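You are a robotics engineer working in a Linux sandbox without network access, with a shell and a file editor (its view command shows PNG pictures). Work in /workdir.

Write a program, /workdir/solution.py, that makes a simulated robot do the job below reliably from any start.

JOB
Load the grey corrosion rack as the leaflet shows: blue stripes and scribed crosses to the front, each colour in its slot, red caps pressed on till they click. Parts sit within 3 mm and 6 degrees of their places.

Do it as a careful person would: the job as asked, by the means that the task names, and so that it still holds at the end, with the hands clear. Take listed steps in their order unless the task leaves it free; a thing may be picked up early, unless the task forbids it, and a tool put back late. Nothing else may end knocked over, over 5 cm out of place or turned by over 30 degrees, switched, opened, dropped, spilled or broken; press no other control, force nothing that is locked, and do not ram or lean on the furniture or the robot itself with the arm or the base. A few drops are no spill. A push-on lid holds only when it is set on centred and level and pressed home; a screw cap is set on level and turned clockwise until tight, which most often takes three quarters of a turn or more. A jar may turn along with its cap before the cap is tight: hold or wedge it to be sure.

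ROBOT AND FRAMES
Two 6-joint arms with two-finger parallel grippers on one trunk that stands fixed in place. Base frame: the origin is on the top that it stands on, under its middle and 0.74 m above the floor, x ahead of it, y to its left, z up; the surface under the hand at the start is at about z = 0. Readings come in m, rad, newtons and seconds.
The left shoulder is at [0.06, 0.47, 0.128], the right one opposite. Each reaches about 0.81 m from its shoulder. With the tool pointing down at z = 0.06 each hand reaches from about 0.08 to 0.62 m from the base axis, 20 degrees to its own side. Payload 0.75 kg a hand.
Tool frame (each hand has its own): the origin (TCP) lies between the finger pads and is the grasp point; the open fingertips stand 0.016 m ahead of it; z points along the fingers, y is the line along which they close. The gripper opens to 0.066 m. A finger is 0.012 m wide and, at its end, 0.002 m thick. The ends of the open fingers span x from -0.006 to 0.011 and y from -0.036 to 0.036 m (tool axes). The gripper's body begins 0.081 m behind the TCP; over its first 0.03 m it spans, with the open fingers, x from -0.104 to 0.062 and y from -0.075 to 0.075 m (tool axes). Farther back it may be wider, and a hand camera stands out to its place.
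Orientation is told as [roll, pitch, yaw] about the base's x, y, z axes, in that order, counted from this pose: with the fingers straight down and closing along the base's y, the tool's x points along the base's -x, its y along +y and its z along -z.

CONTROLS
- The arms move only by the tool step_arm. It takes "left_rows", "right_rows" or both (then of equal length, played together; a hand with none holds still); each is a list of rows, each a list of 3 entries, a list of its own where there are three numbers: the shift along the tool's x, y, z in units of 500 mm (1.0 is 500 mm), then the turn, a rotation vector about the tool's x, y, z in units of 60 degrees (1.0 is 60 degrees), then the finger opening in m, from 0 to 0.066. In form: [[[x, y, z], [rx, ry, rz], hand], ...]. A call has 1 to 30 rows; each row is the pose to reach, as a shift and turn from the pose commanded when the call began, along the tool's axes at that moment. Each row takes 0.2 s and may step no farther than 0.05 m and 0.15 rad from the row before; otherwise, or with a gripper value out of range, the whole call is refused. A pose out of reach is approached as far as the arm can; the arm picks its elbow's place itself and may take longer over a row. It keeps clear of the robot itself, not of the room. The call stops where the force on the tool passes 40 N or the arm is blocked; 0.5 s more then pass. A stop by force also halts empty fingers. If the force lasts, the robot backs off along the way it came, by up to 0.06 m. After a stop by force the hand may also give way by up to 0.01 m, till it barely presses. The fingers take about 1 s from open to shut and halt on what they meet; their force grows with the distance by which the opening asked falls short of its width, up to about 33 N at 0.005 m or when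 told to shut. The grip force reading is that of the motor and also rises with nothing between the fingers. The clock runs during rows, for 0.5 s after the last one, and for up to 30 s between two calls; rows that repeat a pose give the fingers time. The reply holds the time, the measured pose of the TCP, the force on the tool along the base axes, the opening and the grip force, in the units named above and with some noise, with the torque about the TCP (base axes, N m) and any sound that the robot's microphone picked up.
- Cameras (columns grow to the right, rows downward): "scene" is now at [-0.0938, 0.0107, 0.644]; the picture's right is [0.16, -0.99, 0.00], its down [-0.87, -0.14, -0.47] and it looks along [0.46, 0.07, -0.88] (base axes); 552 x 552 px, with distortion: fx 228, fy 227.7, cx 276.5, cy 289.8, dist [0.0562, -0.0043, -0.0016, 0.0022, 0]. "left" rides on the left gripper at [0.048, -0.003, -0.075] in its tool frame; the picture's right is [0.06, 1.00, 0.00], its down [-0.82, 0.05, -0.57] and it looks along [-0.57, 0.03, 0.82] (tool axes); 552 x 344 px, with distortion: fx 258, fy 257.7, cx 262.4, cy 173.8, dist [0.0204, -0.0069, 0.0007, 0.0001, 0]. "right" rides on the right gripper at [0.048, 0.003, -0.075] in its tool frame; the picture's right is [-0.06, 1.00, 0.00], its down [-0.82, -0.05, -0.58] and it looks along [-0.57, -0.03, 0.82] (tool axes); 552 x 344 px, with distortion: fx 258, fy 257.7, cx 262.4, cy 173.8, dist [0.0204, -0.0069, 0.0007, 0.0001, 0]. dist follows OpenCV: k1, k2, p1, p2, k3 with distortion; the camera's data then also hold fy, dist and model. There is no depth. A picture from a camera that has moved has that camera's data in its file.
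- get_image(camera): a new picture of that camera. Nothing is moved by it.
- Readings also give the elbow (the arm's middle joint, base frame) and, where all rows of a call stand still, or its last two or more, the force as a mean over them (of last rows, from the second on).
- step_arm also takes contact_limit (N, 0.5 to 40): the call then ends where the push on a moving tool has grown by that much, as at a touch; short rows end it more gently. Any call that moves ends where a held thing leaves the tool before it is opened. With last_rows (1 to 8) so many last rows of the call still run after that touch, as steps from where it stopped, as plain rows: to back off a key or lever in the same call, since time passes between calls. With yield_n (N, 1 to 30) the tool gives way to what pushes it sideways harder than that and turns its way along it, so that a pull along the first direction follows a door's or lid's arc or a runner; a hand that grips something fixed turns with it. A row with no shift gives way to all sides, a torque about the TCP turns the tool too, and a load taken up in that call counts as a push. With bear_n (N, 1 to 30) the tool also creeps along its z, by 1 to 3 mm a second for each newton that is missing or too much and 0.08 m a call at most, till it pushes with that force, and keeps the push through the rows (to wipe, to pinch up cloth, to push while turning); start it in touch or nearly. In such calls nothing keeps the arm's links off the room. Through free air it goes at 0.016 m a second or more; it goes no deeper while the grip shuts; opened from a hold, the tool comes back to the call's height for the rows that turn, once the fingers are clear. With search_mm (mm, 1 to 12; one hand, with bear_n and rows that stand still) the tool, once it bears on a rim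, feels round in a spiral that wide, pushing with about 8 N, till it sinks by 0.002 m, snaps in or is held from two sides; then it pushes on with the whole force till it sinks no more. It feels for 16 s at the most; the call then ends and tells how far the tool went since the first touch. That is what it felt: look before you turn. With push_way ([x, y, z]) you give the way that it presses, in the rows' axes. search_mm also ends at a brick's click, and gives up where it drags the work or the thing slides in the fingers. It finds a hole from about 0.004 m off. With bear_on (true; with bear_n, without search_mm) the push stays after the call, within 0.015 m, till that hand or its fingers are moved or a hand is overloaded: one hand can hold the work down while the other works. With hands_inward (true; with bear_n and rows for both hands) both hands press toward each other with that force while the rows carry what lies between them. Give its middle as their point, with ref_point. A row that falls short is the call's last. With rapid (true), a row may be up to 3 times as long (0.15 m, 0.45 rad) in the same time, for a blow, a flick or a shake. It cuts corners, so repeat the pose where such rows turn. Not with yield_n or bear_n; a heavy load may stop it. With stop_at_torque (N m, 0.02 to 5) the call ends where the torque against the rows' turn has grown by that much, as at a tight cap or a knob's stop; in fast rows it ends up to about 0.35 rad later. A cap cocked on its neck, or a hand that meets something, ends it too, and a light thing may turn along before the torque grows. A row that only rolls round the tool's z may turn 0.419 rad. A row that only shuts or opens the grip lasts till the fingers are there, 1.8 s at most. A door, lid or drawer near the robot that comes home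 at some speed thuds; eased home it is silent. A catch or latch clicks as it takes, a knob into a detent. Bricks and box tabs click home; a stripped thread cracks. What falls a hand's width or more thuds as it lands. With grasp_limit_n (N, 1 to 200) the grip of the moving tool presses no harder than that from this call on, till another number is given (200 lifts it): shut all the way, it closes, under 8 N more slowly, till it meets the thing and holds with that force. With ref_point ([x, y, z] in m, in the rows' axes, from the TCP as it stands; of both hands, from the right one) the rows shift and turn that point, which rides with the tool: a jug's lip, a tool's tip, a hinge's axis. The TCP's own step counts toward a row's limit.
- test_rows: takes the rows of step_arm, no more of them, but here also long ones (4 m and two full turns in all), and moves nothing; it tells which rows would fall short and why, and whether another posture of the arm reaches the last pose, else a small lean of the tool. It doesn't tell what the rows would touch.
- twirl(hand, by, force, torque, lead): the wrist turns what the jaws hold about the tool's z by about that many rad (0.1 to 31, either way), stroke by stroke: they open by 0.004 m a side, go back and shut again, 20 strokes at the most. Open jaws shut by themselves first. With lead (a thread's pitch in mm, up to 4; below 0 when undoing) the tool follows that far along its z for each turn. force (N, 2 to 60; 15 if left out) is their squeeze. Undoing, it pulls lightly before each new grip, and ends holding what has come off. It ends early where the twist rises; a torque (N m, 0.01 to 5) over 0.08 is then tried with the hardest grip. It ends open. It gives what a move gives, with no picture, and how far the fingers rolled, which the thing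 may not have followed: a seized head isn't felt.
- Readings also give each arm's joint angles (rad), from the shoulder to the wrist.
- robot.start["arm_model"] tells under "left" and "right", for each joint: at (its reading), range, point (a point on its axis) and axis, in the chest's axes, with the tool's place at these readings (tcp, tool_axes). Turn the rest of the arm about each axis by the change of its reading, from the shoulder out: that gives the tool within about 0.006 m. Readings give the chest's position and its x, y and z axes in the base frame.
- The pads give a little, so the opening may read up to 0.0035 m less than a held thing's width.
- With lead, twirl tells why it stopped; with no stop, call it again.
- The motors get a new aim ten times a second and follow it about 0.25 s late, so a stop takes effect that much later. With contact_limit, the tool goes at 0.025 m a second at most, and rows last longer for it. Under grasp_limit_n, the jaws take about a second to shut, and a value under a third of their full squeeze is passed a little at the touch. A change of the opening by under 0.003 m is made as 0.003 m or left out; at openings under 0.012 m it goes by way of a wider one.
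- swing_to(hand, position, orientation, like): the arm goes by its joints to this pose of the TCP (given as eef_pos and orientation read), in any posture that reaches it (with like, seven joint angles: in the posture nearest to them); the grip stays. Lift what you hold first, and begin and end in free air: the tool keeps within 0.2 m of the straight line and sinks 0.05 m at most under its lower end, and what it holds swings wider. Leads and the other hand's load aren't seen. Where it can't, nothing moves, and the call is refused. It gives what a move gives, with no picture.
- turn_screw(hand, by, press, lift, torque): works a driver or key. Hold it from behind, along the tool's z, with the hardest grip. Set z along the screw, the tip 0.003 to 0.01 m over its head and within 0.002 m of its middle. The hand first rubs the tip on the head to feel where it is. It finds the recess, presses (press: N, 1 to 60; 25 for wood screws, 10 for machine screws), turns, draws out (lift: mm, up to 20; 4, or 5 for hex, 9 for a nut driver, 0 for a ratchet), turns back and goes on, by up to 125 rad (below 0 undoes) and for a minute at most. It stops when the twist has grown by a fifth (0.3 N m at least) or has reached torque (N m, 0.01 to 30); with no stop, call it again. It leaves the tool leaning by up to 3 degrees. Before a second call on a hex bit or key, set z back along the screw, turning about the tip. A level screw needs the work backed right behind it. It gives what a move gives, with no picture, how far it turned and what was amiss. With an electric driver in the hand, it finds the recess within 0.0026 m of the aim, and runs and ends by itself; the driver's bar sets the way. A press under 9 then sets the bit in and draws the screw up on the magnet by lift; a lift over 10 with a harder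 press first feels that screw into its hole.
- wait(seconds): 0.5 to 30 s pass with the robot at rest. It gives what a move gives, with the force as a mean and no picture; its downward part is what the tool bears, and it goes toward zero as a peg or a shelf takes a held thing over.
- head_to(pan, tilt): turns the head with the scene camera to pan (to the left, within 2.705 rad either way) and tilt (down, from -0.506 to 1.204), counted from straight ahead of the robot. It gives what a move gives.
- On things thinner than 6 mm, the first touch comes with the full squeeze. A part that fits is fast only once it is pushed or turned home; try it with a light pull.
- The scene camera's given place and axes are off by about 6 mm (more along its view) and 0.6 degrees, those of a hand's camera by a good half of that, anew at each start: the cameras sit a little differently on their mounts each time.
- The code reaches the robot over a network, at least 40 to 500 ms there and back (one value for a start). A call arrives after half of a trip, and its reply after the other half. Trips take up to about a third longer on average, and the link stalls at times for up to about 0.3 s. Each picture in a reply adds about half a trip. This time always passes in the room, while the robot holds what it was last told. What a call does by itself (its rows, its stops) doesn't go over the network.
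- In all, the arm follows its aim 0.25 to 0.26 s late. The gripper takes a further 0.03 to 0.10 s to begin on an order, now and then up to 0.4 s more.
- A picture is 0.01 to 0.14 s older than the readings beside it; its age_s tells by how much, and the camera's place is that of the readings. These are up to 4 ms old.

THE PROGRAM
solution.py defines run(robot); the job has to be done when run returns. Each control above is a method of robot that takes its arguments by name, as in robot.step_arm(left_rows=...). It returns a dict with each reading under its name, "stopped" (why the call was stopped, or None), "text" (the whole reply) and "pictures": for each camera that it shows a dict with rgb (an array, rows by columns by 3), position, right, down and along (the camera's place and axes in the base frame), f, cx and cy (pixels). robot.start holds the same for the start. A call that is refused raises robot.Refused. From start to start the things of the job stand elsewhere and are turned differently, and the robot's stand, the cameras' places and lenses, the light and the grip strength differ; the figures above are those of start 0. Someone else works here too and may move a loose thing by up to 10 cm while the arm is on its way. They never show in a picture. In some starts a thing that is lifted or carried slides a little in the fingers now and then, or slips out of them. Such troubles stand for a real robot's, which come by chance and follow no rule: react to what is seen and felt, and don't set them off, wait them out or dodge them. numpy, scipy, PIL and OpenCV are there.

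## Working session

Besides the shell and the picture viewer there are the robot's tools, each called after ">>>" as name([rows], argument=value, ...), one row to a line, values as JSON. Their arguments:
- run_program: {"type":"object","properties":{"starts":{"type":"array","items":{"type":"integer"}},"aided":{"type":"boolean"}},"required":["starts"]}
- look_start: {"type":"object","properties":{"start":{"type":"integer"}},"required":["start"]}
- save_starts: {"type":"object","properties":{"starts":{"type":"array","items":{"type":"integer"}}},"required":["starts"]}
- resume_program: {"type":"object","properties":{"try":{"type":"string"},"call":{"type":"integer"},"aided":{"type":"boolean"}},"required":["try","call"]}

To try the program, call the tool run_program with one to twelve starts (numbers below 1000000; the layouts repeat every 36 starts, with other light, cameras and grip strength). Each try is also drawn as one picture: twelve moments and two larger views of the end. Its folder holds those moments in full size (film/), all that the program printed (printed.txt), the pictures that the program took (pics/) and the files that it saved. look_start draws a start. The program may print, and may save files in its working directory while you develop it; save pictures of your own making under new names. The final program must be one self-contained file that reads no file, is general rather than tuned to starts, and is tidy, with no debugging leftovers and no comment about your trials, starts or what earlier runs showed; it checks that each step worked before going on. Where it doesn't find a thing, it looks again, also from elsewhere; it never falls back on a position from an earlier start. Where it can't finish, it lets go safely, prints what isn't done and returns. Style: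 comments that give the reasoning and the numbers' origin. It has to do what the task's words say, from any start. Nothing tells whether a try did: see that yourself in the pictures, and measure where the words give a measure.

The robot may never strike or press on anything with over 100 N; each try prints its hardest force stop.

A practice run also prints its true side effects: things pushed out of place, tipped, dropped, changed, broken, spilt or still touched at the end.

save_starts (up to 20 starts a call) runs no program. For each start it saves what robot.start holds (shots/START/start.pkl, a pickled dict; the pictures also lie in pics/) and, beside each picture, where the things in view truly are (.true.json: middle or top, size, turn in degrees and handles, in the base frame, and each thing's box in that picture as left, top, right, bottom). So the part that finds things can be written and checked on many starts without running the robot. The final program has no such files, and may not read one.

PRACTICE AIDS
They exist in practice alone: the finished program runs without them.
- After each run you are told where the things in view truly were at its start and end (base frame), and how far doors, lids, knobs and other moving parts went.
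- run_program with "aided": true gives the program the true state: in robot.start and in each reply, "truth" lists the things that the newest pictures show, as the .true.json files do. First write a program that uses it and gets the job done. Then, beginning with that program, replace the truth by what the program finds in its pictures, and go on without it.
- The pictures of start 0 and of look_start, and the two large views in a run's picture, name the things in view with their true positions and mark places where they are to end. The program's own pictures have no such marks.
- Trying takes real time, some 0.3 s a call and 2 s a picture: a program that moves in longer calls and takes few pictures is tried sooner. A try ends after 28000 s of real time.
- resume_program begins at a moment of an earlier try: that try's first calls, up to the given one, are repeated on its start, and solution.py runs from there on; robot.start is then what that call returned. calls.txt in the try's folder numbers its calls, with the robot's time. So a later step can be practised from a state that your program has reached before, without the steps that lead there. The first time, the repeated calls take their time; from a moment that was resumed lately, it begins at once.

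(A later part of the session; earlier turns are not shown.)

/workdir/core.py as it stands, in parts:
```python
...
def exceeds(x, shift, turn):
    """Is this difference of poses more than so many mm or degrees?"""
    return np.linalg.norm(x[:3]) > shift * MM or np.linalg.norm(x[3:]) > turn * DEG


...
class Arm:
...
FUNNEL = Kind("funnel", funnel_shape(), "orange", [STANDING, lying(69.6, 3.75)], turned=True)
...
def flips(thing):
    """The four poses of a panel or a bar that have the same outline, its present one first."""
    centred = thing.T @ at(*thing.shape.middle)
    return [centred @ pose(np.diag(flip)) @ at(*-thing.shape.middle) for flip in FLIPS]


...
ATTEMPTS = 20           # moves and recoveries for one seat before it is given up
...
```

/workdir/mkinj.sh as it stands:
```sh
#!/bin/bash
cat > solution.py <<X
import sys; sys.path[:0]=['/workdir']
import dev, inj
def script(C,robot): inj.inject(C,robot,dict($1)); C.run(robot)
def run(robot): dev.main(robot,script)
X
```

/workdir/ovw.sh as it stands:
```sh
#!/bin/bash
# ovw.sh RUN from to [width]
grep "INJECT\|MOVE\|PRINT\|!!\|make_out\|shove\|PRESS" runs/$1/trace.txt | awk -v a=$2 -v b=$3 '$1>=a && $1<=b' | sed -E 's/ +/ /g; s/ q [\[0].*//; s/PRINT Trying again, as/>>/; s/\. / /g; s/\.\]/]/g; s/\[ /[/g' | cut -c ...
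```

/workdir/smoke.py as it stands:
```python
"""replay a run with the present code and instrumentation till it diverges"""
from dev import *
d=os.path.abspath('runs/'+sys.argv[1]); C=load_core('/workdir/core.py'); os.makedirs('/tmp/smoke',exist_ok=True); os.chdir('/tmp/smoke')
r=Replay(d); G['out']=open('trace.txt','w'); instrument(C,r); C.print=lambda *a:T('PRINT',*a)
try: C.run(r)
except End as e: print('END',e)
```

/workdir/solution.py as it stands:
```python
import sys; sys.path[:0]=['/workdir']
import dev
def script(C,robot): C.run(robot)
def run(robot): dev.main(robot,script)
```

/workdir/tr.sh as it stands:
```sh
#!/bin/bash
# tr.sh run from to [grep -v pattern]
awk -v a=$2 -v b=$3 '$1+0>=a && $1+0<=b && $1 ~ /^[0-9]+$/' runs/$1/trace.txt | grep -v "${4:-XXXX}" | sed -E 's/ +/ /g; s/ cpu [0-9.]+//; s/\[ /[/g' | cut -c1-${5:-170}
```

```bash
cd /workdir; grep -n "def off_home" -A12 src/p3_things.py; awk '$1>=785 && $1<=840' runs/042_start61/trace.txt | grep "funnel" | grep -v "recogn\|MOVE" | tr -s ' ' | cut -c1-100 | tail -32; grep -h "sits funnel" runs/0[34]*/trace.txt | awk '{print $NF}' | sort | uniq -c
```

```text
294:    def off_home(self, T):
295-        """Is T too far from the thing's pose in its seat? The job allows 3 mm and 6 degrees; the
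296-        thing cannot truly lie deeper than its seat lets it."""
297-        shift = inv(self.T)[:3, :3] @ (apply(T, self.shape.middle) - self.middle)
298-        turn = angle(T[:3, 2], self.T[:3, 2]) if self.kind.turned else np.linalg.norm(difference(self.T, T)[3:])
299-        return exceeds(np.r_[shift[:2], max(shift[2], 0), turn], 2.9, 5.7)
300-
301-    def __str__(self):
302-        return f"{self.colour} panel" if self.kind is PANEL else self.kind.name
303-
304-
305-# A pose of a thing relative to its carrier, how deep it is stuck in there, and a cost for using it.
306-Place = namedtuple("Place", "local depth cost", defaults=[0.0])
 815 1437 fit funnel 2v 0.28 [ 0.1 0.1 -0.1 0. -0.2 -0. ]
 815 1437 fit funnel 2v 0.18 [ 0.7 -0.1 -0.3 0. 0.6 0. ]
 815 1437 fit funnel 2v 0.23 [ 0. 0.1 0.4 0.1 0.3 -0. ]
 815 1437 fit funnel 2v 0.19 [ 0.5 -0. 0.2 -0. 1. -0. ]
 815 1437 fit funnel 2v 0.38 [-0.5 0.3 0.4 -0.1 -1.8 0.1]
 815 1437 fit funnel 2v 0.19 [ 0.8 -0. -0.9 -0. -0.4 -0. ]
 815 1437 fit funnel 2v 0.30 [-1.1 -0. 1.4 -0.1 -1.8 -0. ]
 821 1445 fit funnel 2v 0.43 [-1. 0.1 -0.3 2.1 0.3 -0. ]
 821 1445 fit funnel 2v 0.54 [ 1.8 -1.1 0.4 -1.6 0.2 -0. ]
 821 1445 sits funnel 0.46 askew True
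 824 1448 fit funnel 1v 0.43 [ 0.6 -0.3 -0.5 0.2 -1.9 -0. ]
 824 1448 fit funnel 1v 0.64 [ 2.3 1.3 -0.6 1.7 -1.3 -0. ]
 824 1448 sits funnel 0.64 askew False
 824 1448 verify funnel -> None cpu 0.5
 831 1469 fit funnel 2v 0.76 [-2.2 -0.2 0.5 -0.9 0.1 -0. ]
 831 1469 fit funnel 2v 0.76 [-2.2 -0.2 0.5 -0.9 0.1 -0. ]
 831 1469 sits funnel 0.76 askew False
 831 1469 verify funnel -> None cpu 0.1
 831 1469 fit funnel 2v 0.71 [-3.1 -0.2 0.4 2.4 -0.5 -0. ]
 831 1469 fit funnel 2v 0.71 [-3.1 -0.2 0.4 2.4 -0.5 -0. ]
 831 1469 sits funnel 0.63 askew True
 834 1475 fit funnel 1v 0.40 [ 0.3 -0.6 0.1 0.3 -1.6 -0. ]
 834 1475 fit funnel 1v 0.40 [ 0.3 -0.6 0.1 0.3 -1.6 -0. ]
 834 1475 sits funnel 0.40 askew False
 837 1480 fit funnel 1v 0.49 [-0.2 -0.3 -0.3 0.4 -2.3 -0. ]
 837 1480 fit funnel 1v 0.49 [-0.2 -0.3 -0.3 0.4 -2.3 -0. ]
 837 1480 sits funnel 0.49 askew False
 840 1486 fit funnel 1v 0.49 [-0.8 0.8 -0.6 2. 0.4 -0. ]
 840 1486 fit funnel 1v 0.49 [-0.8 0.8 -0.6 2. 0.4 -0. ]
 840 1486 sits funnel 0.49 askew False
 840 1486 make_out funnel 0.87 [ 438.5 -219.2 120.4] [0.03, 0.01, 1.0] seat cpu 9.1
 840 1486 verify funnel -> None cpu 10.2
    107 False
      4 True
```

```bash
cd /workdir; python pa.py <<'E'
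@@ 3
        thing cannot truly lie deeper than its seat lets it."""
====
        thing cannot truly lie deeper than its seat lets it. Nor can a funnel that is down in its
        tube be off centre, though so high above the rack the pictures may put it 3 mm aside."""
@@ 3
        return exceeds(np.r_[shift[:2], max(shift[2], 0), turn], 2.9, 5.7)
====
        return exceeds(np.r_[shift[:2] * (0.6 if self.kind is FUNNEL else 1), max(shift[2], 0), turn], 2.9, 5.7)
E
python smoke.py 024_start12 | tail -1; ./mkinj.sh "panel=3,seed=5"
```

```text
END 79 wanted swing_to None
```

>>> run_program(starts=[64,65,66,67])

```text
start 64: the program ran to its end; ended at 1360 s after 723 calls; force stops 0; side effects: none; picture: runs/043_start64/film.png
truly, at the start (base frame, m): slotted bar middle [0.425, 0.325, 0.011], turned -90.0 degrees; slotted bar middle [0.607, 0.38, 0.011], turned 27.0 degrees; scribed panel middle [0.356, 0.427, 0.051], turned -100.0 degrees; scribed panel middle [0.293, 0.438, 0.051], turned -100.0 degrees; scribed panel middle [0.336, 0.309, 0.051], turned -100.0 degrees; scribed panel middle [0.272, 0.319, 0.051], turned -100.0 degrees; scribed panel middle [0.326, 0.25, 0.051], turned -100.0 degrees; scribed panel middle [0.262, 0.26, 0.051], turned -100.0 degrees; scribed panel middle [0.346, 0.368, 0.051], turned -100.0 degrees; scribed panel middle [0.282, 0.379, 0.051], turned -100.0 degrees; rod sample middle [0.305, -0.308, 0.057], turned -92.0 degrees; measuring tube middle [0.468, -0.241, 0.06], turned -92.0 degrees; fog funnel middle [0.186, -0.187, 0.036], turned -97.0 degrees; rod sample middle [0.303, -0.358, 0.057], turned -92.0 degrees; measuring tube middle [0.464, -0.337, 0.06], turned -92.0 degrees; fog funnel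 middle [0.254, -0.498, 0.036], turned -155.0 degrees
truly, at the end (base frame, m): slotted bar middle [0.289, -0.005, 0.034], turned -90.0 degrees; slotted bar middle [0.354, -0.005, 0.034], turned -90.0 degrees; scribed panel middle [0.229, 0.045, 0.068], turned -90.0 degrees; scribed panel middle [0.167, 0.045, 0.053], turned -90.0 degrees; scribed panel middle [0.229, -0.076, 0.068], turned -90.0 degrees; scribed panel middle [0.167, -0.076, 0.053], turned -90.0 degrees; scribed panel middle [0.229, -0.135, 0.068], turned -90.0 degrees; scribed panel middle [0.166, -0.135, 0.053], turned -90.0 degrees; scribed panel middle [0.229, -0.015, 0.068], turned -90.0 degrees; scribed panel middle [0.169, -0.03, 0.055], turned -64.0 degrees; rod sample middle [0.43, -0.04, 0.07], turned -69.0 degrees; measuring tube middle [0.43, 0.107, 0.073], turned -120.0 degrees; fog funnel middle [0.429, 0.107, 0.121], turned -58.0 degrees; rod sample middle [0.43, 0.03, 0.07], turned -58.0 degrees; measuring tube middle [0.43, -0.117, 0.073], turned -75.0 degrees; fog funnel middle [0.429, -0.117, 0.121], turned -103.0 degrees
Trying again, as the tube lies otherwise than it seemed. x1; Trying again, as TEST drop of the panel. x1; Trying again, as the left arm was stopped: stopped in row 6 (left hand x1; Trying again, as the red panel has slid in the fingers. x1; Trying again, as the red panel is not where it was. x1; Trying again, as the stand is not where it was. x76; Not done: panels of the rear row, panels of the front row. x1

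start 65: the program ran to its end; ended at 2057 s after 1044 calls; force stops 0; side effects: none; picture: runs/043_start65/film.png
truly, at the start (base frame, m): slotted bar middle [0.396, 0.265, 0.011], turned -103.0 degrees; slotted bar middle [0.605, 0.169, 0.011], turned 144.0 degrees; scribed panel middle [0.292, 0.3, 0.051], turned -108.0 degrees; scribed panel middle [0.231, 0.319, 0.051], turned -108.0 degrees; scribed panel middle [0.255, 0.186, 0.051], turned -108.0 degrees; scribed panel middle [0.194, 0.205, 0.051], turned -108.0 degrees; scribed panel middle [0.237, 0.129, 0.051], turned -108.0 degrees; scribed panel middle [0.176, 0.148, 0.051], turned -108.0 degrees; scribed panel middle [0.273, 0.243, 0.051], turned -108.0 degrees; scribed panel middle [0.212, 0.262, 0.051], turned -108.0 degrees; rod sample middle [0.303, -0.434, 0.057], turned -83.0 degrees; measuring tube middle [0.452, -0.341, 0.06], turned -83.0 degrees; fog funnel middle [0.054, -0.269, 0.036], turned 132.0 degrees; rod sample middle [0.31, -0.484, 0.057], turned -83.0 degrees; measuring tube middle [0.465, -0.436, 0.06], turned -83.0 degrees; fog funnel middle [0.385, -0.492, 0.046], turned -172.0 degrees
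truly, at the end (base frame, m): slotted bar middle [0.354, -0.106, 0.034], turned -90.0 degrees; slotted bar middle [0.288, -0.105, 0.034], turned -90.0 degrees; scribed panel middle [0.297, -0.014, 0.064], turned -90.0 degrees; scribed panel middle [0.297, -0.074, 0.064], turned -90.0 degrees; scribed panel middle [0.297, -0.135, 0.064], turned -90.0 degrees; scribed panel middle [0.297, -0.195, 0.064], turned -90.0 degrees; scribed panel middle [0.363, -0.016, 0.064], turned -90.0 degrees; scribed panel middle [0.363, -0.076, 0.064], turned -90.0 degrees; scribed panel middle [0.363, -0.136, 0.064], turned -90.0 degrees; scribed panel middle [0.363, -0.195, 0.064], turned -90.0 degrees; rod sample middle [0.43, -0.07, 0.07], turned -45.0 degrees; measuring tube middle [0.43, -0.217, 0.073], turned -72.0 degrees; fog funnel middle [0.43, 0.007, 0.12], turned 29.0 degrees; rod sample middle [0.43, -0.14, 0.07], turned -31.0 degrees; measuring tube middle [0.43, 0.007, 0.073], turned -31.0 degrees; fog funnel middle [0.43, -0.217, 0.121], turned -140.0 degrees
Trying again, as the funnel is not where it was. x1; Trying again, as TEST drop of the panel. x3; Trying again, as the left arm was stopped: stopped in row 7 (left hand x1; Trying again, as the green panel lies otherwise than it seemed. x3; Trying again, as the green panel has slid in the fingers. x3; Trying again, as the yellow panel lies otherwise than it seemed. x3; Trying again, as the red panel lies otherwise than it seemed. x1; The rack is loaded. x1

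start 66: the program ran to its end; ended at 2802 s after 1280 calls; force stops 9, the hardest at 62 N; side effects: none; picture: runs/043_start66/film.png
truly, at the start (base frame, m): slotted bar middle [0.418, 0.405, 0.011], turned -93.0 degrees; slotted bar middle [0.495, 0.458, 0.011], turned 93.0 degrees; scribed panel middle [0.358, 0.518, 0.051], turned -94.0 degrees; scribed panel middle [0.294, 0.522, 0.051], turned -94.0 degrees; scribed panel middle [0.35, 0.398, 0.051], turned -94.0 degrees; scribed panel middle [0.286, 0.402, 0.051], turned -94.0 degrees; scribed panel middle [0.346, 0.338, 0.051], turned -94.0 degrees; scribed panel middle [0.282, 0.343, 0.051], turned -94.0 degrees; scribed panel middle [0.354, 0.458, 0.051], turned -94.0 degrees; scribed panel middle [0.29, 0.462, 0.051], turned -94.0 degrees; rod sample middle [0.208, -0.283, 0.057], turned -71.0 degrees; measuring tube middle [0.336, -0.163, 0.06], turned -71.0 degrees; fog funnel middle [0.17, 0.066, 0.036], turned -80.0 degrees; rod sample middle [0.224, -0.331, 0.057], turned -71.0 degrees; measuring tube middle [0.367, -0.254, 0.06], turned -71.0 degrees; fog funnel middle [0.498, -0.167, 0.036], turned -131.0 degrees
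truly, at the end (base frame, m): slotted bar middle [0.288, 0.094, 0.034], turned -90.0 degrees; slotted bar middle [0.354, 0.095, 0.034], turned -90.0 degrees; scribed panel middle [0.364, 0.064, 0.064], turned -90.0 degrees; scribed panel middle [0.364, 0.004, 0.064], turned -90.0 degrees; scribed panel middle [0.297, 0.064, 0.064], turned -90.0 degrees; scribed panel middle [0.18, -0.012, 0.001], turned -171.0 degrees; scribed panel middle [0.364, 0.184, 0.064], turned -90.0 degrees; scribed panel middle [0.248, 0.288, 0.001], turned -114.0 degrees; scribed panel middle [0.297, 0.184, 0.064], turned -90.0 degrees; scribed panel middle [0.297, 0.124, 0.064], turned -90.0 degrees; rod sample middle [0.43, 0.06, 0.07], turned -106.0 degrees; measuring tube middle [0.536, 0.182, 0.012], turned -14.0 degrees; fog funnel middle [0.32, 0.274, 0.036], turned -120.0 degrees; rod sample middle [0.43, 0.13, 0.07], turned -120.0 degrees; measuring tube middle [0.43, -0.017, 0.073], turned 104.0 degrees; fog funnel middle [0.43, -0.017, 0.121], turned -114.0 degrees
Trying again, as the tube is not where it was. x3; Trying again, as the tube lies otherwise than it seemed. x1; Trying again, as TEST drop of the panel. x3; Trying again, as the green panel was taken by the wrong end. x1; Trying again, as the green panel is not where it was. x1; Trying again, as the left arm was stopped: stopped in row 6 (left hand x1; Trying again, as the left arm was stopped: stopped in row 7 (left hand x1; Trying again, as the left arm was stopped: stopped in row 5 (left hand x1; Trying again, as the left arm was stopped: stopped in row 4 (left hand x1; Trying again, as the stand is not where it was. x1

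start 67: the program ran to its end; ended at 1765 s after 1028 calls; force stops 0; side effects: none; picture: runs/043_start67/film.png
truly, at the start (base frame, m): slotted bar middle [0.432, 0.416, 0.011], turned 174.0 degrees; slotted bar middle [0.539, 0.249, 0.011], turned 165.0 degrees; scribed panel middle [0.275, 0.299, 0.051], turned -85.0 degrees; scribed panel middle [0.211, 0.294, 0.051], turned -85.0 degrees; scribed panel middle [0.285, 0.179, 0.051], turned -85.0 degrees; scribed panel middle [0.221, 0.174, 0.051], turned -85.0 degrees; scribed panel middle [0.289, 0.119, 0.051], turned -85.0 degrees; scribed panel middle [0.226, 0.114, 0.051], turned -85.0 degrees; scribed panel middle [0.28, 0.239, 0.051], turned -85.0 degrees; scribed panel middle [0.216, 0.234, 0.051], turned -85.0 degrees; rod sample middle [0.31, -0.428, 0.057], turned -114.0 degrees; measuring tube middle [0.486, -0.426, 0.06], turned -114.0 degrees; fog funnel middle [0.096, -0.253, 0.036], turned 132.0 degrees; rod sample middle [0.289, -0.473, 0.057], turned -114.0 degrees; measuring tube middle [0.446, -0.514, 0.06], turned -114.0 degrees; fog funnel middle [0.459, -0.319, 0.016], turned -44.0 degrees
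truly, at the end (base frame, m): slotted bar middle [0.354, -0.105, 0.034], turned -90.0 degrees; slotted bar middle [0.288, -0.105, 0.034], turned -90.0 degrees; scribed panel middle [0.297, -0.015, 0.064], turned -90.0 degrees; scribed panel middle [0.363, -0.196, 0.064], turned -90.0 degrees; scribed panel middle [0.297, -0.134, 0.064], turned -90.0 degrees; scribed panel middle [0.297, -0.195, 0.064], turned -90.0 degrees; scribed panel middle [0.363, -0.015, 0.064], turned -90.0 degrees; scribed panel middle [0.363, -0.076, 0.064], turned -90.0 degrees; scribed panel middle [0.363, -0.136, 0.064], turned -90.0 degrees; scribed panel middle [0.297, -0.075, 0.064], turned -90.0 degrees; rod sample middle [0.43, -0.07, 0.07], turned -89.0 degrees; measuring tube middle [0.43, 0.007, 0.073], turned -60.0 degrees; fog funnel middle [0.43, 0.007, 0.121], turned 159.0 degrees; rod sample middle [0.43, -0.14, 0.07], turned -77.0 degrees; measuring tube middle [0.43, -0.217, 0.073], turned -76.0 degrees; fog funnel middle [0.43, -0.217, 0.121], turned 157.0 degrees
Trying again, as TEST drop of the panel. x3; Trying again, as the red panel lies otherwise than it seemed. x1; Trying again, as the fingers closed to 0 mm on the red panel. x1; Trying again, as the red panel does not go into its seat. x1; Trying again, as the left arm was stopped: stopped in row 21 (left han x1; The rack is loaded. x1
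```

```bash
cd /workdir; ./ovw.sh 043_start64 370 560 140 | head -24; echo; ./ovw.sh 043_start66 520 1300 125 | head -70
```

```text
 385 657 MOVE left red panel [281 381 13] -> [354 -92 28] cost 2.7 (g1.4 pick 0.3 put 1.0) slant 40 cam low open 28 depth 9
 395 678 INJECT red panel [280 364 121] [0 -20 26]
 397 681 >> TEST drop of the panel.
 412 709 make_out red panel 0.79 [279.7 365.2 54.7] [-0.1, -0.85, 0.51] seat askew cpu 7.2
 412 709 MOVE left red panel [290 441 14] -> [354 -92 28] cost 2.8 (g1.4 pick 0.3 put 1.0) slant 40 cam low open 28 depth 9
 422 736 !! step_arm stopped in row 6 (left hand): the held thing left the tool; the commanded pose is now the measured one None
 422 736 >> the left arm was stopped: stopped in row 6 (left hand): the held thing left the tool; the commanded pose is now the measured one
 439 766 make_out red panel 0.88 [289.5 440.1 51.5] [0.0, -0.0, 1.0] seat cpu 6.7
 439 766 MOVE left red panel [283 397 35] -> [354 -92 28] cost 3.1 (g2.0 pick 0.3 put 0.9) slant 50 cam low open 28 depth 9
 453 798 >> the red panel has slid in the fingers.
 469 830 >> the red panel is not where it was.
 482 861 make_out red panel 0.66 [169.3 -27.5 52.8] [0.12, 0.91, -0.41] cpu 7.1
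 482 861 >> the stand is not where it was.
 494 894 make_out red panel 0.71 [170 -27.9 52.5] [-0.13, -0.89, 0.43] cpu 7.0
 494 894 >> the stand is not where it was.
 497 908 >> the stand is not where it was.
 499 912 >> the stand is not where it was.
 501 915 >> the stand is not where it was.
 503 919 >> the stand is not where it was.
 505 923 >> the stand is not where it was.
 516 945 >> the stand is not where it was.
 519 952 >> the stand is not where it was.
 521 955 >> the stand is not where it was.
 523 959 >> the stand is not where it was.

 520 1008 >> TEST drop of the panel.
 535 1041 make_out green panel 0.92 [248.9 289.1 1.4] [-0.92, 0.39, -0.0] cpu 10.2
 535 1041 MOVE left green panel [285 403 15] -> [351 125 30] cost 0.8 (g0.0 pick 0.1 put 0.7) slant 0 cam high open 28 depth 
 545 1075 INJECT green panel [290 386 147] [3 -15 46]
 547 1078 >> TEST drop of the panel.
 562 1110 make_out green panel 0.86 [241.6 385.1 20.2] [0.89, -0.11, 0.43] cpu 9.2
 562 1110 MOVE left green panel [208 389 4] -> [283 344 15] cost 13.8 (g6.0 pick 2.5 put 5.3) slant 60 cam low open 64 depth 
 576 1153 >> the green panel was taken by the wrong end.
 592 1191 >> the green panel is not where it was.
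 605 1223 make_out green panel 0.95 [214.8 58.6 0.9] [-0.16, 0.99, 0.0] cpu 6.7
 605 1223 MOVE left green panel [284 275 1] -> [283 344 15] cost 18.4 (g6.4 pick 5.2 put 6.8) slant 60 cam high open 64 depth
 611 1246 !! step_arm stopped in row 6 (left hand): the force on the tool passed its limit at 44 N (the readings are from aft
 611 1246 >> the left arm was stopped: stopped in row 6 (left hand): the force on the tool passed its limit at 44 N (the read
 616 1254 MOVE left green panel [284 274 3] -> [283 344 15] cost 21.6 (g6.4 pick 4.4 put 6.8) slant 60 cam high open 64 depth
 622 1269 !! step_arm stopped in row 7 (left hand): the force on the tool passed its limit at 46 N (the readings are from aft
 622 1269 >> the left arm was stopped: stopped in row 7 (left hand): the force on the tool passed its limit at 46 N (the read
 627 1276 MOVE left green panel [283 274 3] -> [283 344 15] cost 25.4 (g6.4 pick 4.2 put 6.8) slant 60 cam high open 64 depth
 633 1291 !! step_arm stopped in row 5 (left hand): the force on the tool passed its limit at 48 N (the readings are from aft
 633 1291 >> the left arm was stopped: stopped in row 5 (left hand): the force on the tool passed its limit at 48 N (the read
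 638 1299 MOVE left green panel [284 274 3] -> [283 344 15] cost 29.4 (g6.4 pick 4.2 put 6.8) slant 60 cam high open 64 depth
 647 1319 !! step_arm stopped in row 4 (left hand): the force on the tool passed its limit at 60 N (the readings are from aft
 647 1319 >> the left arm was stopped: stopped in row 4 (left hand): the force on the tool passed its limit at 60 N (the read
 652 1327 MOVE left yellow panel [347 340 15] -> [356 520 15] cost 0.2 (g0.0 pick 0.1 put 0.1) slant 0 cam high open 28 depth
 678 1380 >> the stand is not where it was.
 685 1394 MOVE left yellow panel [217 384 134] -> [350 188 29] cost 4.7 (g0.0 pick 0.0 put 3.2) slant 2 cam low open 28 depth
 706 1435 MOVE left green panel [284 274 3] -> [286 342 16] cost 31.2 (g6.4 pick 4.0 put 4.8) slant 60 cam high open 64 depth
 712 1453 !! step_arm stopped in row 6 (left hand): the force on the tool passed its limit at 48 N (the readings are from aft
 712 1453 >> the left arm was stopped: stopped in row 6 (left hand): the force on the tool passed its limit at 48 N (the read
 718 1468 MOVE left yellow panel [353 399 16] -> [359 519 16] cost 0.2 (g0.0 pick 0.1 put 0.1) slant 0 cam high open 28 depth
 745 1518 MOVE left green panel [283 274 3] -> [350 339 16] cost 20.3 (g6.4 pick 4.1 put 2.3) slant 60 cam high open 64 depth
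 753 1539 !! step_arm stopped in row 5 (left hand): the force on the tool passed its limit at 62 N (the readings are from aft
 753 1539 >> the left arm was stopped: stopped in row 5 (left hand): the force on the tool passed its limit at 62 N (the read
 758 1547 MOVE left green panel [283 275 3] -> [350 339 16] cost 24.3 (g6.4 pick 4.1 put 2.3) slant 60 cam high open 64 depth
 766 1565 !! step_arm stopped in row 4 (left hand): the force on the tool passed its limit at 58 N (the readings are from aft
 766 1565 >> the left arm was stopped: stopped in row 4 (left hand): the force on the tool passed its limit at 58 N (the read
 771 1573 MOVE left green panel [283 274 3] -> [350 339 16] cost 28.3 (g6.4 pick 4.1 put 2.3) slant 60 cam high open 64 depth
 777 1588 !! step_arm stopped in row 7 (left hand): the force on the tool passed its limit at 43 N (the readings are from aft
 777 1588 >> the left arm was stopped: stopped in row 7 (left hand): the force on the tool passed its limit at 43 N (the read
 782 1595 MOVE left green panel [283 274 3] -> [350 339 16] cost 32.3 (g6.4 pick 4.1 put 2.3) slant 60 cam high open 64 depth
 789 1612 !! step_arm stopped in row 3 (left hand): the force on the tool passed its limit at 61 N (the readings are from aft
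 789 1612 >> the left arm was stopped: stopped in row 3 (left hand): the force on the tool passed its limit at 61 N (the read
 802 1656 shove green panel -> None cpu 0.1
 814 1693 shove green panel -> None cpu 0.2
 827 1737 shove green panel -> None cpu 0.2
 837 1772 shove green panel -> None cpu 0.2
 849 1819 shove green panel -> None cpu 3.2
 855 1847 shove green panel -> the left arm was stopped: a row was out of its reach cpu 0.2
 855 1847 >> the left arm was stopped: a row was out of its reach.
 857 1848 >> a move of the right arm was refused: it found no way there; nothing moved.
 868 1890 shove green panel -> None cpu 0.8
 868 1890 MOVE left yellow panel [360 518 16] -> [287 65 31] cost 0.1 (g0.0 pick 0.1 put 0.0) slant 0 cam high open 28 depth 
 898 1948 MOVE left red panel [293 462 16] -> [285 126 31] cost 0.2 (g0.0 pick 0.1 put 0.0) slant 0 cam high open 28 depth 15
 924 1994 MOVE left black panel [357 460 16] -> [285 186 31] cost 0.8 (g0.2 pick 0.2 put 0.3) slant 20 cam low open 28 depth 
 970 2090 make_out funnel 0.67 [431 212.3 122.1] [-0.03, -0.14, 0.99] seat askew cpu 7.6
 970 2090 >> the funnel is not home in its seat.
 970 2090 MOVE left funnel [432 217 86] -> [432 209 85] cost 0.0 (g0.0 pick 0.0 put 0.0) slant 0 cam high open 66 depth 38
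 975 2107 >> the funnel lies otherwise than it seemed.
 975 2107 MOVE left funnel [436 215 86] -> [432 209 85] cost 0.0 (g0.0 pick 0.0 put 0.0) slant 0 cam high open 66 depth 38
1003 2149 make_out tube 0.60 [478.6 135.7 109.8] [0.26, -0.96, -0.14] cpu 8.4
1003 2149 >> the tube is not home in its seat.
1004 2160 MOVE left funnel [433 207 88] -> [440 280 0] cost 1.5 (g0.0 pick 0.0 put 0.0) slant 1 cam high open 66 depth 0
1017 2180 MOVE left tube [466 184 117] -> [210 240 12] cost 6.3 (g5.5 pick 0.1 put 0.7) slant 90 cam low open 42 depth 0
1022 2194 >> the tube is not where it was.
1037 2231 make_out tube 0.00 [561.2 183.2 12 ] [0.09, -1.0, 0.0] cpu 5.9
1046 2252 make_out tube 0.39 [513.5 245.6 90.3] [0.18, -0.88, -0.43] cpu 7.8
1055 2275 make_out tube 0.86 [527.3 340.8 12.1] [-0.5, 0.87, -0.0] cpu 7.2
1064 2297 make_out funnel 0.90 [443.5 276.8 16.6] [0.91, 0.22, 0.35] cpu 5.4
1064 2297 MOVE left tube [552 298 12] -> [432 209 24] cost 4.1 (g1.7 pick 2.2 put 0.2) slant 45 cam low open 42 depth 28
1095 2366 MOVE left funnel [414 266 4] -> [431 208 85] cost 3.3 (g2.6 pick 0.4 put 0.2) slant 60 cam high open 66 depth 38
1138 2458 make_out funnel 0.61 [435.1 208.1 119.7] [-0.15, -0.0, 0.99] seat askew cpu 7.0
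```

```bash
cd /workdir; ./tr.sh 043_start64 439 456 'fit\|recogn' 110; ./tr.sh 043_start66 605 612 'fit\|recogn' 110; ./tr.sh 043_start66 638 647 'fit\|recogn' 110; ./tr.sh 043_start66 794 815 'fit' 110; ls runs/043_start64/ov | awk '$1>"0400" && $1<"0460"' | tr '\n' ' '; ls runs/043_start66/ov | awk '$1>"0600" && $1<"0830"' | tr '\n' ' '
```

```text
 439 766 make_out red panel 0.88 [289.5 440.1 51.5] [0.0, -0.0, 1.0] seat
 439 766 look_round red panel -> 0.88
 439 766 track_down red panel -> True
 439 766 relocate -> None
 439 766 choose 
 439 766 MOVE left red panel [283. 397. 35.] -> [354. -92. 28.] cost 3.1 (g2.0 pick 0.3 put 0.9) slant 50 cam 
 441 780 fingers 28 -> 28.1
 444 783 look_again red panel -> True
 445 785 line [0.6 -0.5 -0.1] 4mrad gap 28.1 ~
 446 787 line [0.4 -0.7 -0.4] 3mrad gap 28.1 
 447 789 fingers 0 -> 3.4
 448 791 line [-1.7 -1. -3.2] 15mrad gap 3.4 ~
 453 798 measure_held -> True
 453 798 PRINT Trying again, as the red panel has slid in the fingers.
 453 798 RECOVER
 454 801 fingers 0 -> 3.1
 454 801 choose 
 605 1223 make_out green panel 0.95 [214.8 58.6 0.9] [-0.16, 0.99, 0.0]
 605 1223 look_round green panel -> 0.95
 605 1223 track_down green panel -> True
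 605 1223 relocate -> None
 605 1223 choose 
 605 1223 MOVE left green panel [284. 275. 1.] -> [283. 344. 15.] cost 18.4 (g6.4 pick 5.2 put 6.8) slant 60 c
 606 1236 fingers 64 -> 64.1
 609 1242 look_again green panel -> True
 610 1244 line [-1. -0.4 -1.4] 9mrad gap 64.1 ~
 611 1246 !! step_arm stopped in row 6 (left hand): the force on the tool passed its limit at 44 N (the readin
 611 1246 line [-2. 1.3 2.2] 44mrad gap 64.4 
 611 1246 PRINT Trying again, as the left arm was stopped: stopped in row 6 (left hand): the force on the tool
 611 1246 RECOVER
 638 1299 relocate -> None
 638 1299 choose 
 638 1299 MOVE left green panel [284. 274. 3.] -> [283. 344. 15.] cost 29.4 (g6.4 pick 4.2 put 6.8) slant 60 c
 639 1305 fingers 64 -> 64.1
 642 1310 look_again green panel -> True
 643 1312 line [-0.7 -1. -0.7] 10mrad gap 64.1 ~
 644 1314 line [-1.8 1. 0.9] 8mrad gap 64.1 
 645 1316 line [-1.2 0.6 0.3] 14mrad gap 64.5 
 646 1318 line [-0.8 -0.3 -0.2] 2mrad gap 64.4 
 647 1319 !! step_arm stopped in row 4 (left hand): the force on the tool passed its limit at 60 N (the readin
 647 1319 line [-0.4 -0.4 6.9] 15mrad gap 64.4 
 647 1319 PRINT Trying again, as the left arm was stopped: stopped in row 4 (left hand): the force on the tool
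 647 1319 RECOVER
 794 1620 relocate -> None
 794 1620 choose 
 795 1635 fingers 0 -> 0.0
 797 1642 line [-0.3 0.5 -3. ] 11mrad gap 0.0 ~
 798 1644 line [0.3 1.2 -4.8] 10mrad gap 0.0 
 799 1646 line [1.1 0.4 -1.1] 6mrad gap 0.0 
 802 1656 line [1.2 -1. 1.3] 5mrad gap 0.0 ~
 802 1656 shove green panel -> None
 804 1660 fingers 66 -> 66.0
 806 1661 recognise green panel 1.95 [207.9 -12.4 0.9] [-0.2 1. 0. ]
 806 1661 inspect green panel -> True
 806 1661 choose 
 807 1676 fingers 0 -> 0.0
 809 1679 line [-0.6 -2.1 -1.9] 5mrad gap 0.0 ~
 810 1681 line [0.7 0.9 -1.7] 9mrad gap 0.0 
 811 1683 line [-0.2 -0.8 0.8] 2mrad gap 0.0 
 814 1693 line [1.1 -0.2 2. ] 4mrad gap 0.0 ~
 814 1693 shove green panel -> None
0402.jpg 0406.jpg 0409.jpg 0412.jpg 0417.jpg 0429.jpg 0433.jpg 0436.jpg 0439.jpg 0444.jpg 0452.jpg 0453.jpg 0602.jpg 0605.jpg 0609.jpg 0616.jpg 0620.jpg 0627.jpg 0631.jpg 0638.jpg 0642.jpg 0652.jpg 0656.jpg 0667.jpg 0668.jpg 0677.jpg 0678.jpg 0682.jpg 0685.jpg 0689.jpg 0690.jpg 0699.jpg 0700.jpg 0705.jpg 0706.jpg 0710.jpg 0718.jpg 0722.jpg 0730.jpg 0731.jpg 0738.jpg 0739.jpg 0744.jpg 0745.jpg 0749.jpg 0758.jpg 0762.jpg 0771.jpg 0775.jpg 0782.jpg 0786.jpg 0794.jpg 0806.jpg 0817.jpg 
```

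```bash
cd /workdir && wc -l src/*.py && cat solution.py | head -30 && ls runs | tail -20
```

```text
   180 src/p1_geometry.py
   194 src/p2_arm.py
   399 src/p3_things.py
   270 src/p4_vision.py
   343 src/p5_find.py
   344 src/p6_plan.py
   558 src/p7_bench.py
   386 src/p8_job.py
   278 src/p9_job.py
  2952 total
import sys; sys.path[:0]=['/workdir']
import dev, inj
def script(C,robot): inj.inject(C,robot,dict(panel=3,seed=5)); C.run(robot)
def run(robot): dev.main(robot,script)
037_start52
037_start53
037_start54
037_start55
038_start52
039_start52
040_start52
041_start52
042_start56
042_start57
042_start58
042_start59
042_start60
042_start61
042_start62
042_start63
043_start64
043_start65
043_start66
043_start67
```

View /workdir/runs/043_start64/ov/0412.jpg

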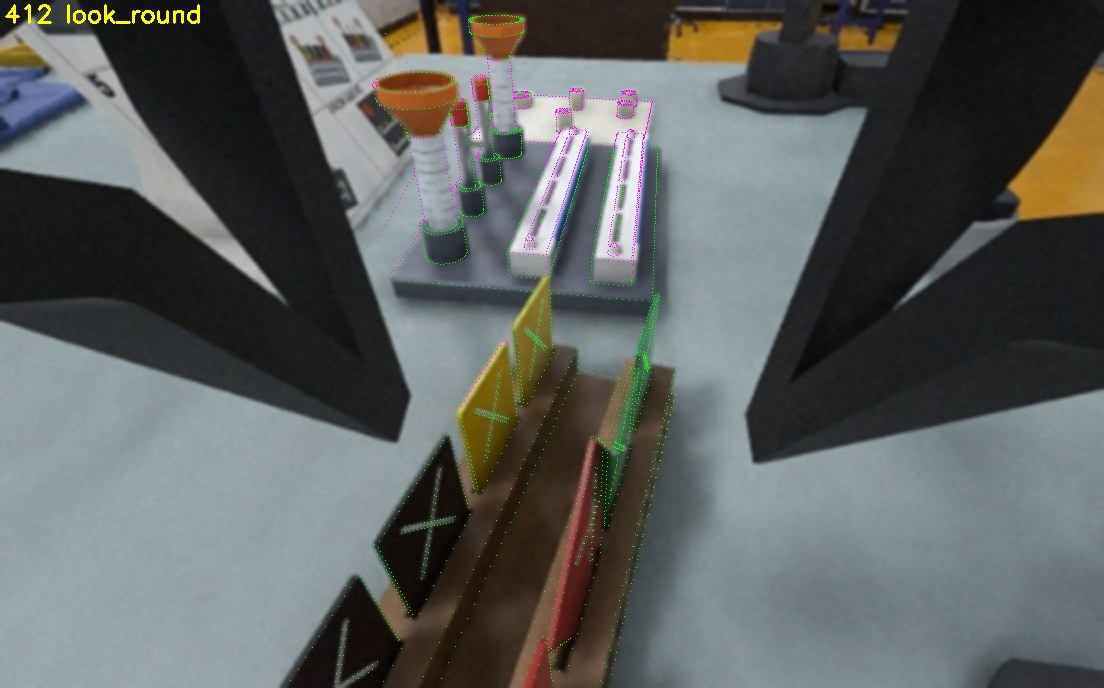

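View /workdir/runs/043_start64/ov/0444.jpg

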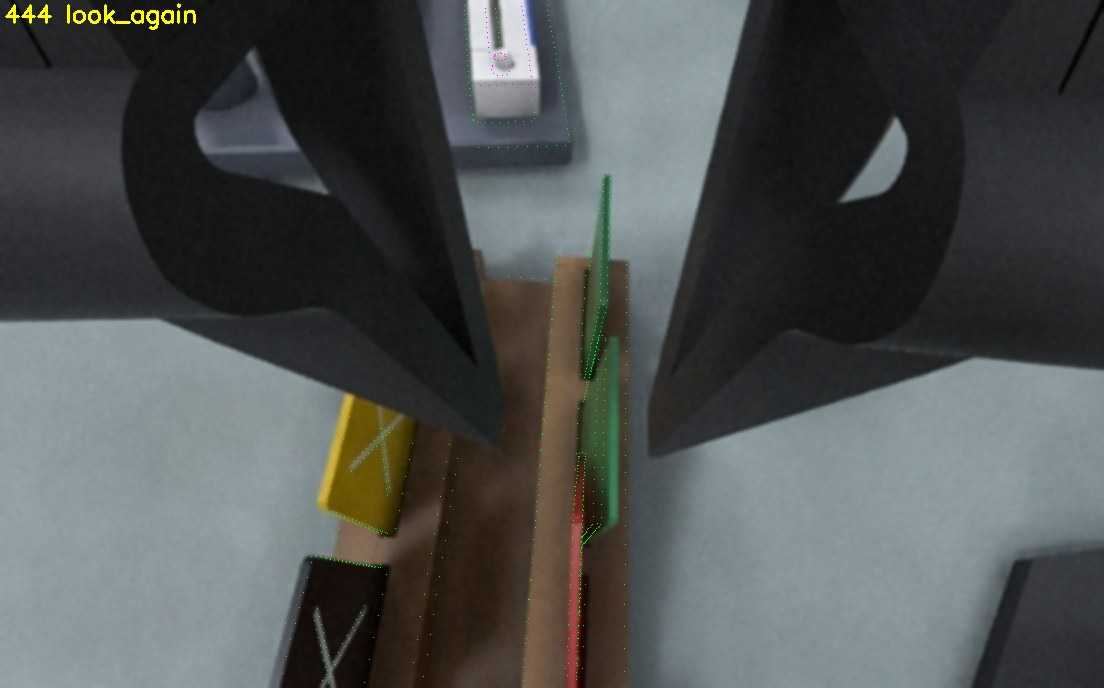

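```bash
cd /workdir && cat inj.py | head -60; ./tr.sh 043_start64 385 455 'fit' 170 | head -90
```

```text
"""Practice only: let go of parts just after they were lifted, to exercise the recovery."""
import numpy as np, dev
def inject(C,robot,plan):
    rng=np.random.default_rng(dev.start_no()+plan.get('seed',0)); left={k:v for k,v in plan.items() if k!='seed'}; pick=C.Job.pick; done=[]
    def dropping(j,p):
        pick(j,p); name=p.thing.kind.name
        if left.get(name,0)<=0 or p.thing in done or rng.random()<.3: return
        left[name]-=1; done.append(p.thing); arm=p.arm
        way=p.seat.pose()[:3,3]-arm.T[:3,3]; way[2]=0
        step=C.UP*rng.uniform(0,.05)+C.unit(way)*rng.choice([0,1])*rng.uniform(0,.03)+np.r_[rng.normal(0,.002,2),0]
        try: arm.line(C.shifted(arm.T,step),rest=False)
        except C.Trouble: pass
        dev.T('INJECT',p.thing,(p.thing.middle*1e3).round(),(step*1e3).round())
        arm.fingers(min(arm.gap+.008,.066)); arm.fingers(0.0)
        raise C.Trouble(f'TEST drop of the {name}')
    C.Job.pick=dropping
 385 657 sits bar 0.92 askew False
 385 657 verify bar -> None
 385 657 choose 
 385 657 MOVE left red panel [281. 381. 13.] -> [354. -92. 28.] cost 2.7 (g1.4 pick 0.3 put 1.0) slant 40 cam low open 28 depth 9 q [0.2 -0.1 2.4 -0.7 1.2 2.3] [-0.9 0.7 
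 387 662 fingers 28 -> 27.6
 390 668 look_again red panel -> True
 391 671 line [-1.1 0.9 -0.1] 3mrad gap 27.6 ~
 392 673 line [-0.5 0.7 -0.1] 5mrad gap 27.6 
 393 674 fingers 0 -> 1.0
 394 677 line [-0.4 0.8 0. ] 3mrad gap 1.0 ~
 395 678 line [-0.4 1.3 0.9] 8mrad gap 1.0 ~
 395 678 INJECT red panel [280. 364. 121.] [0. -20. 26.]
 396 679 fingers 9 -> 9.9
 397 681 fingers 0 -> 0.0
 397 681 PRINT Trying again, as TEST drop of the panel.
 397 681 RECOVER
 398 682 fingers 0 -> 0.0
 404 698 fingers 66 -> 65.5
 412 709 make_out red panel 0.79 [279.7 365.2 54.7] [-0.1, -0.85, 0.51] seat askew
 412 709 look_round red panel -> 0.79
 412 709 track_down red panel -> True
 412 709 relocate -> None
 412 709 choose 
 412 709 MOVE left red panel [290. 441. 14.] -> [354. -92. 28.] cost 2.8 (g1.4 pick 0.3 put 1.0) slant 40 cam low open 28 depth 9 q [0.4 -0.1 2.3 -0.6 1.3 2.4] [-0.9 0.7 
 414 723 fingers 28 -> 27.6
 417 726 look_again red panel -> True
 418 729 line [-1.3 0.5 0.1] 3mrad gap 27.6 ~
 419 731 line [-1.3 0.3 0. ] 3mrad gap 27.6 
 420 732 line [-0.9 0.3 0.1] 3mrad gap 27.6 
 421 734 fingers 0 -> 1.0
 422 736 !! step_arm stopped in row 6 (left hand): the held thing left the tool; the commanded pose is now the measured one None
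 422 736 line [-0.4 0.6 -9.1] 9mrad gap 0.0 ~
 422 736 PRINT Trying again, as the left arm was stopped: stopped in row 6 (left hand): the held thing left the tool; the commanded pose is now the measured one.
 422 736 RECOVER
 425 739 fingers 0 -> 0.0
 429 749 recognise red panel 0.83 [399.5 467.7 1. ] [-0.7 0.7 -0. ]
 431 755 fingers 66 -> 66.0
 439 766 make_out red panel 0.88 [289.5 440.1 51.5] [0.0, -0.0, 1.0] seat
 439 766 look_round red panel -> 0.88
 439 766 track_down red panel -> True
 439 766 relocate -> None
 439 766 choose 
 439 766 MOVE left red panel [283. 397. 35.] -> [354. -92. 28.] cost 3.1 (g2.0 pick 0.3 put 0.9) slant 50 cam low open 28 depth 9 q [-0.6 -0.1 2.2 0.1 1.2 1.1] [-0.9 0.7 
 441 780 fingers 28 -> 28.1
 444 783 look_again red panel -> True
 445 785 line [0.6 -0.5 -0.1] 4mrad gap 28.1 ~
 446 787 line [0.4 -0.7 -0.4] 3mrad gap 28.1 
 447 789 fingers 0 -> 3.4
 448 791 line [-1.7 -1. -3.2] 15mrad gap 3.4 ~
 453 798 measure_held -> True
 453 798 PRINT Trying again, as the red panel has slid in the fingers.
 453 798 RECOVER
 454 801 fingers 0 -> 3.1
 454 801 choose 
```

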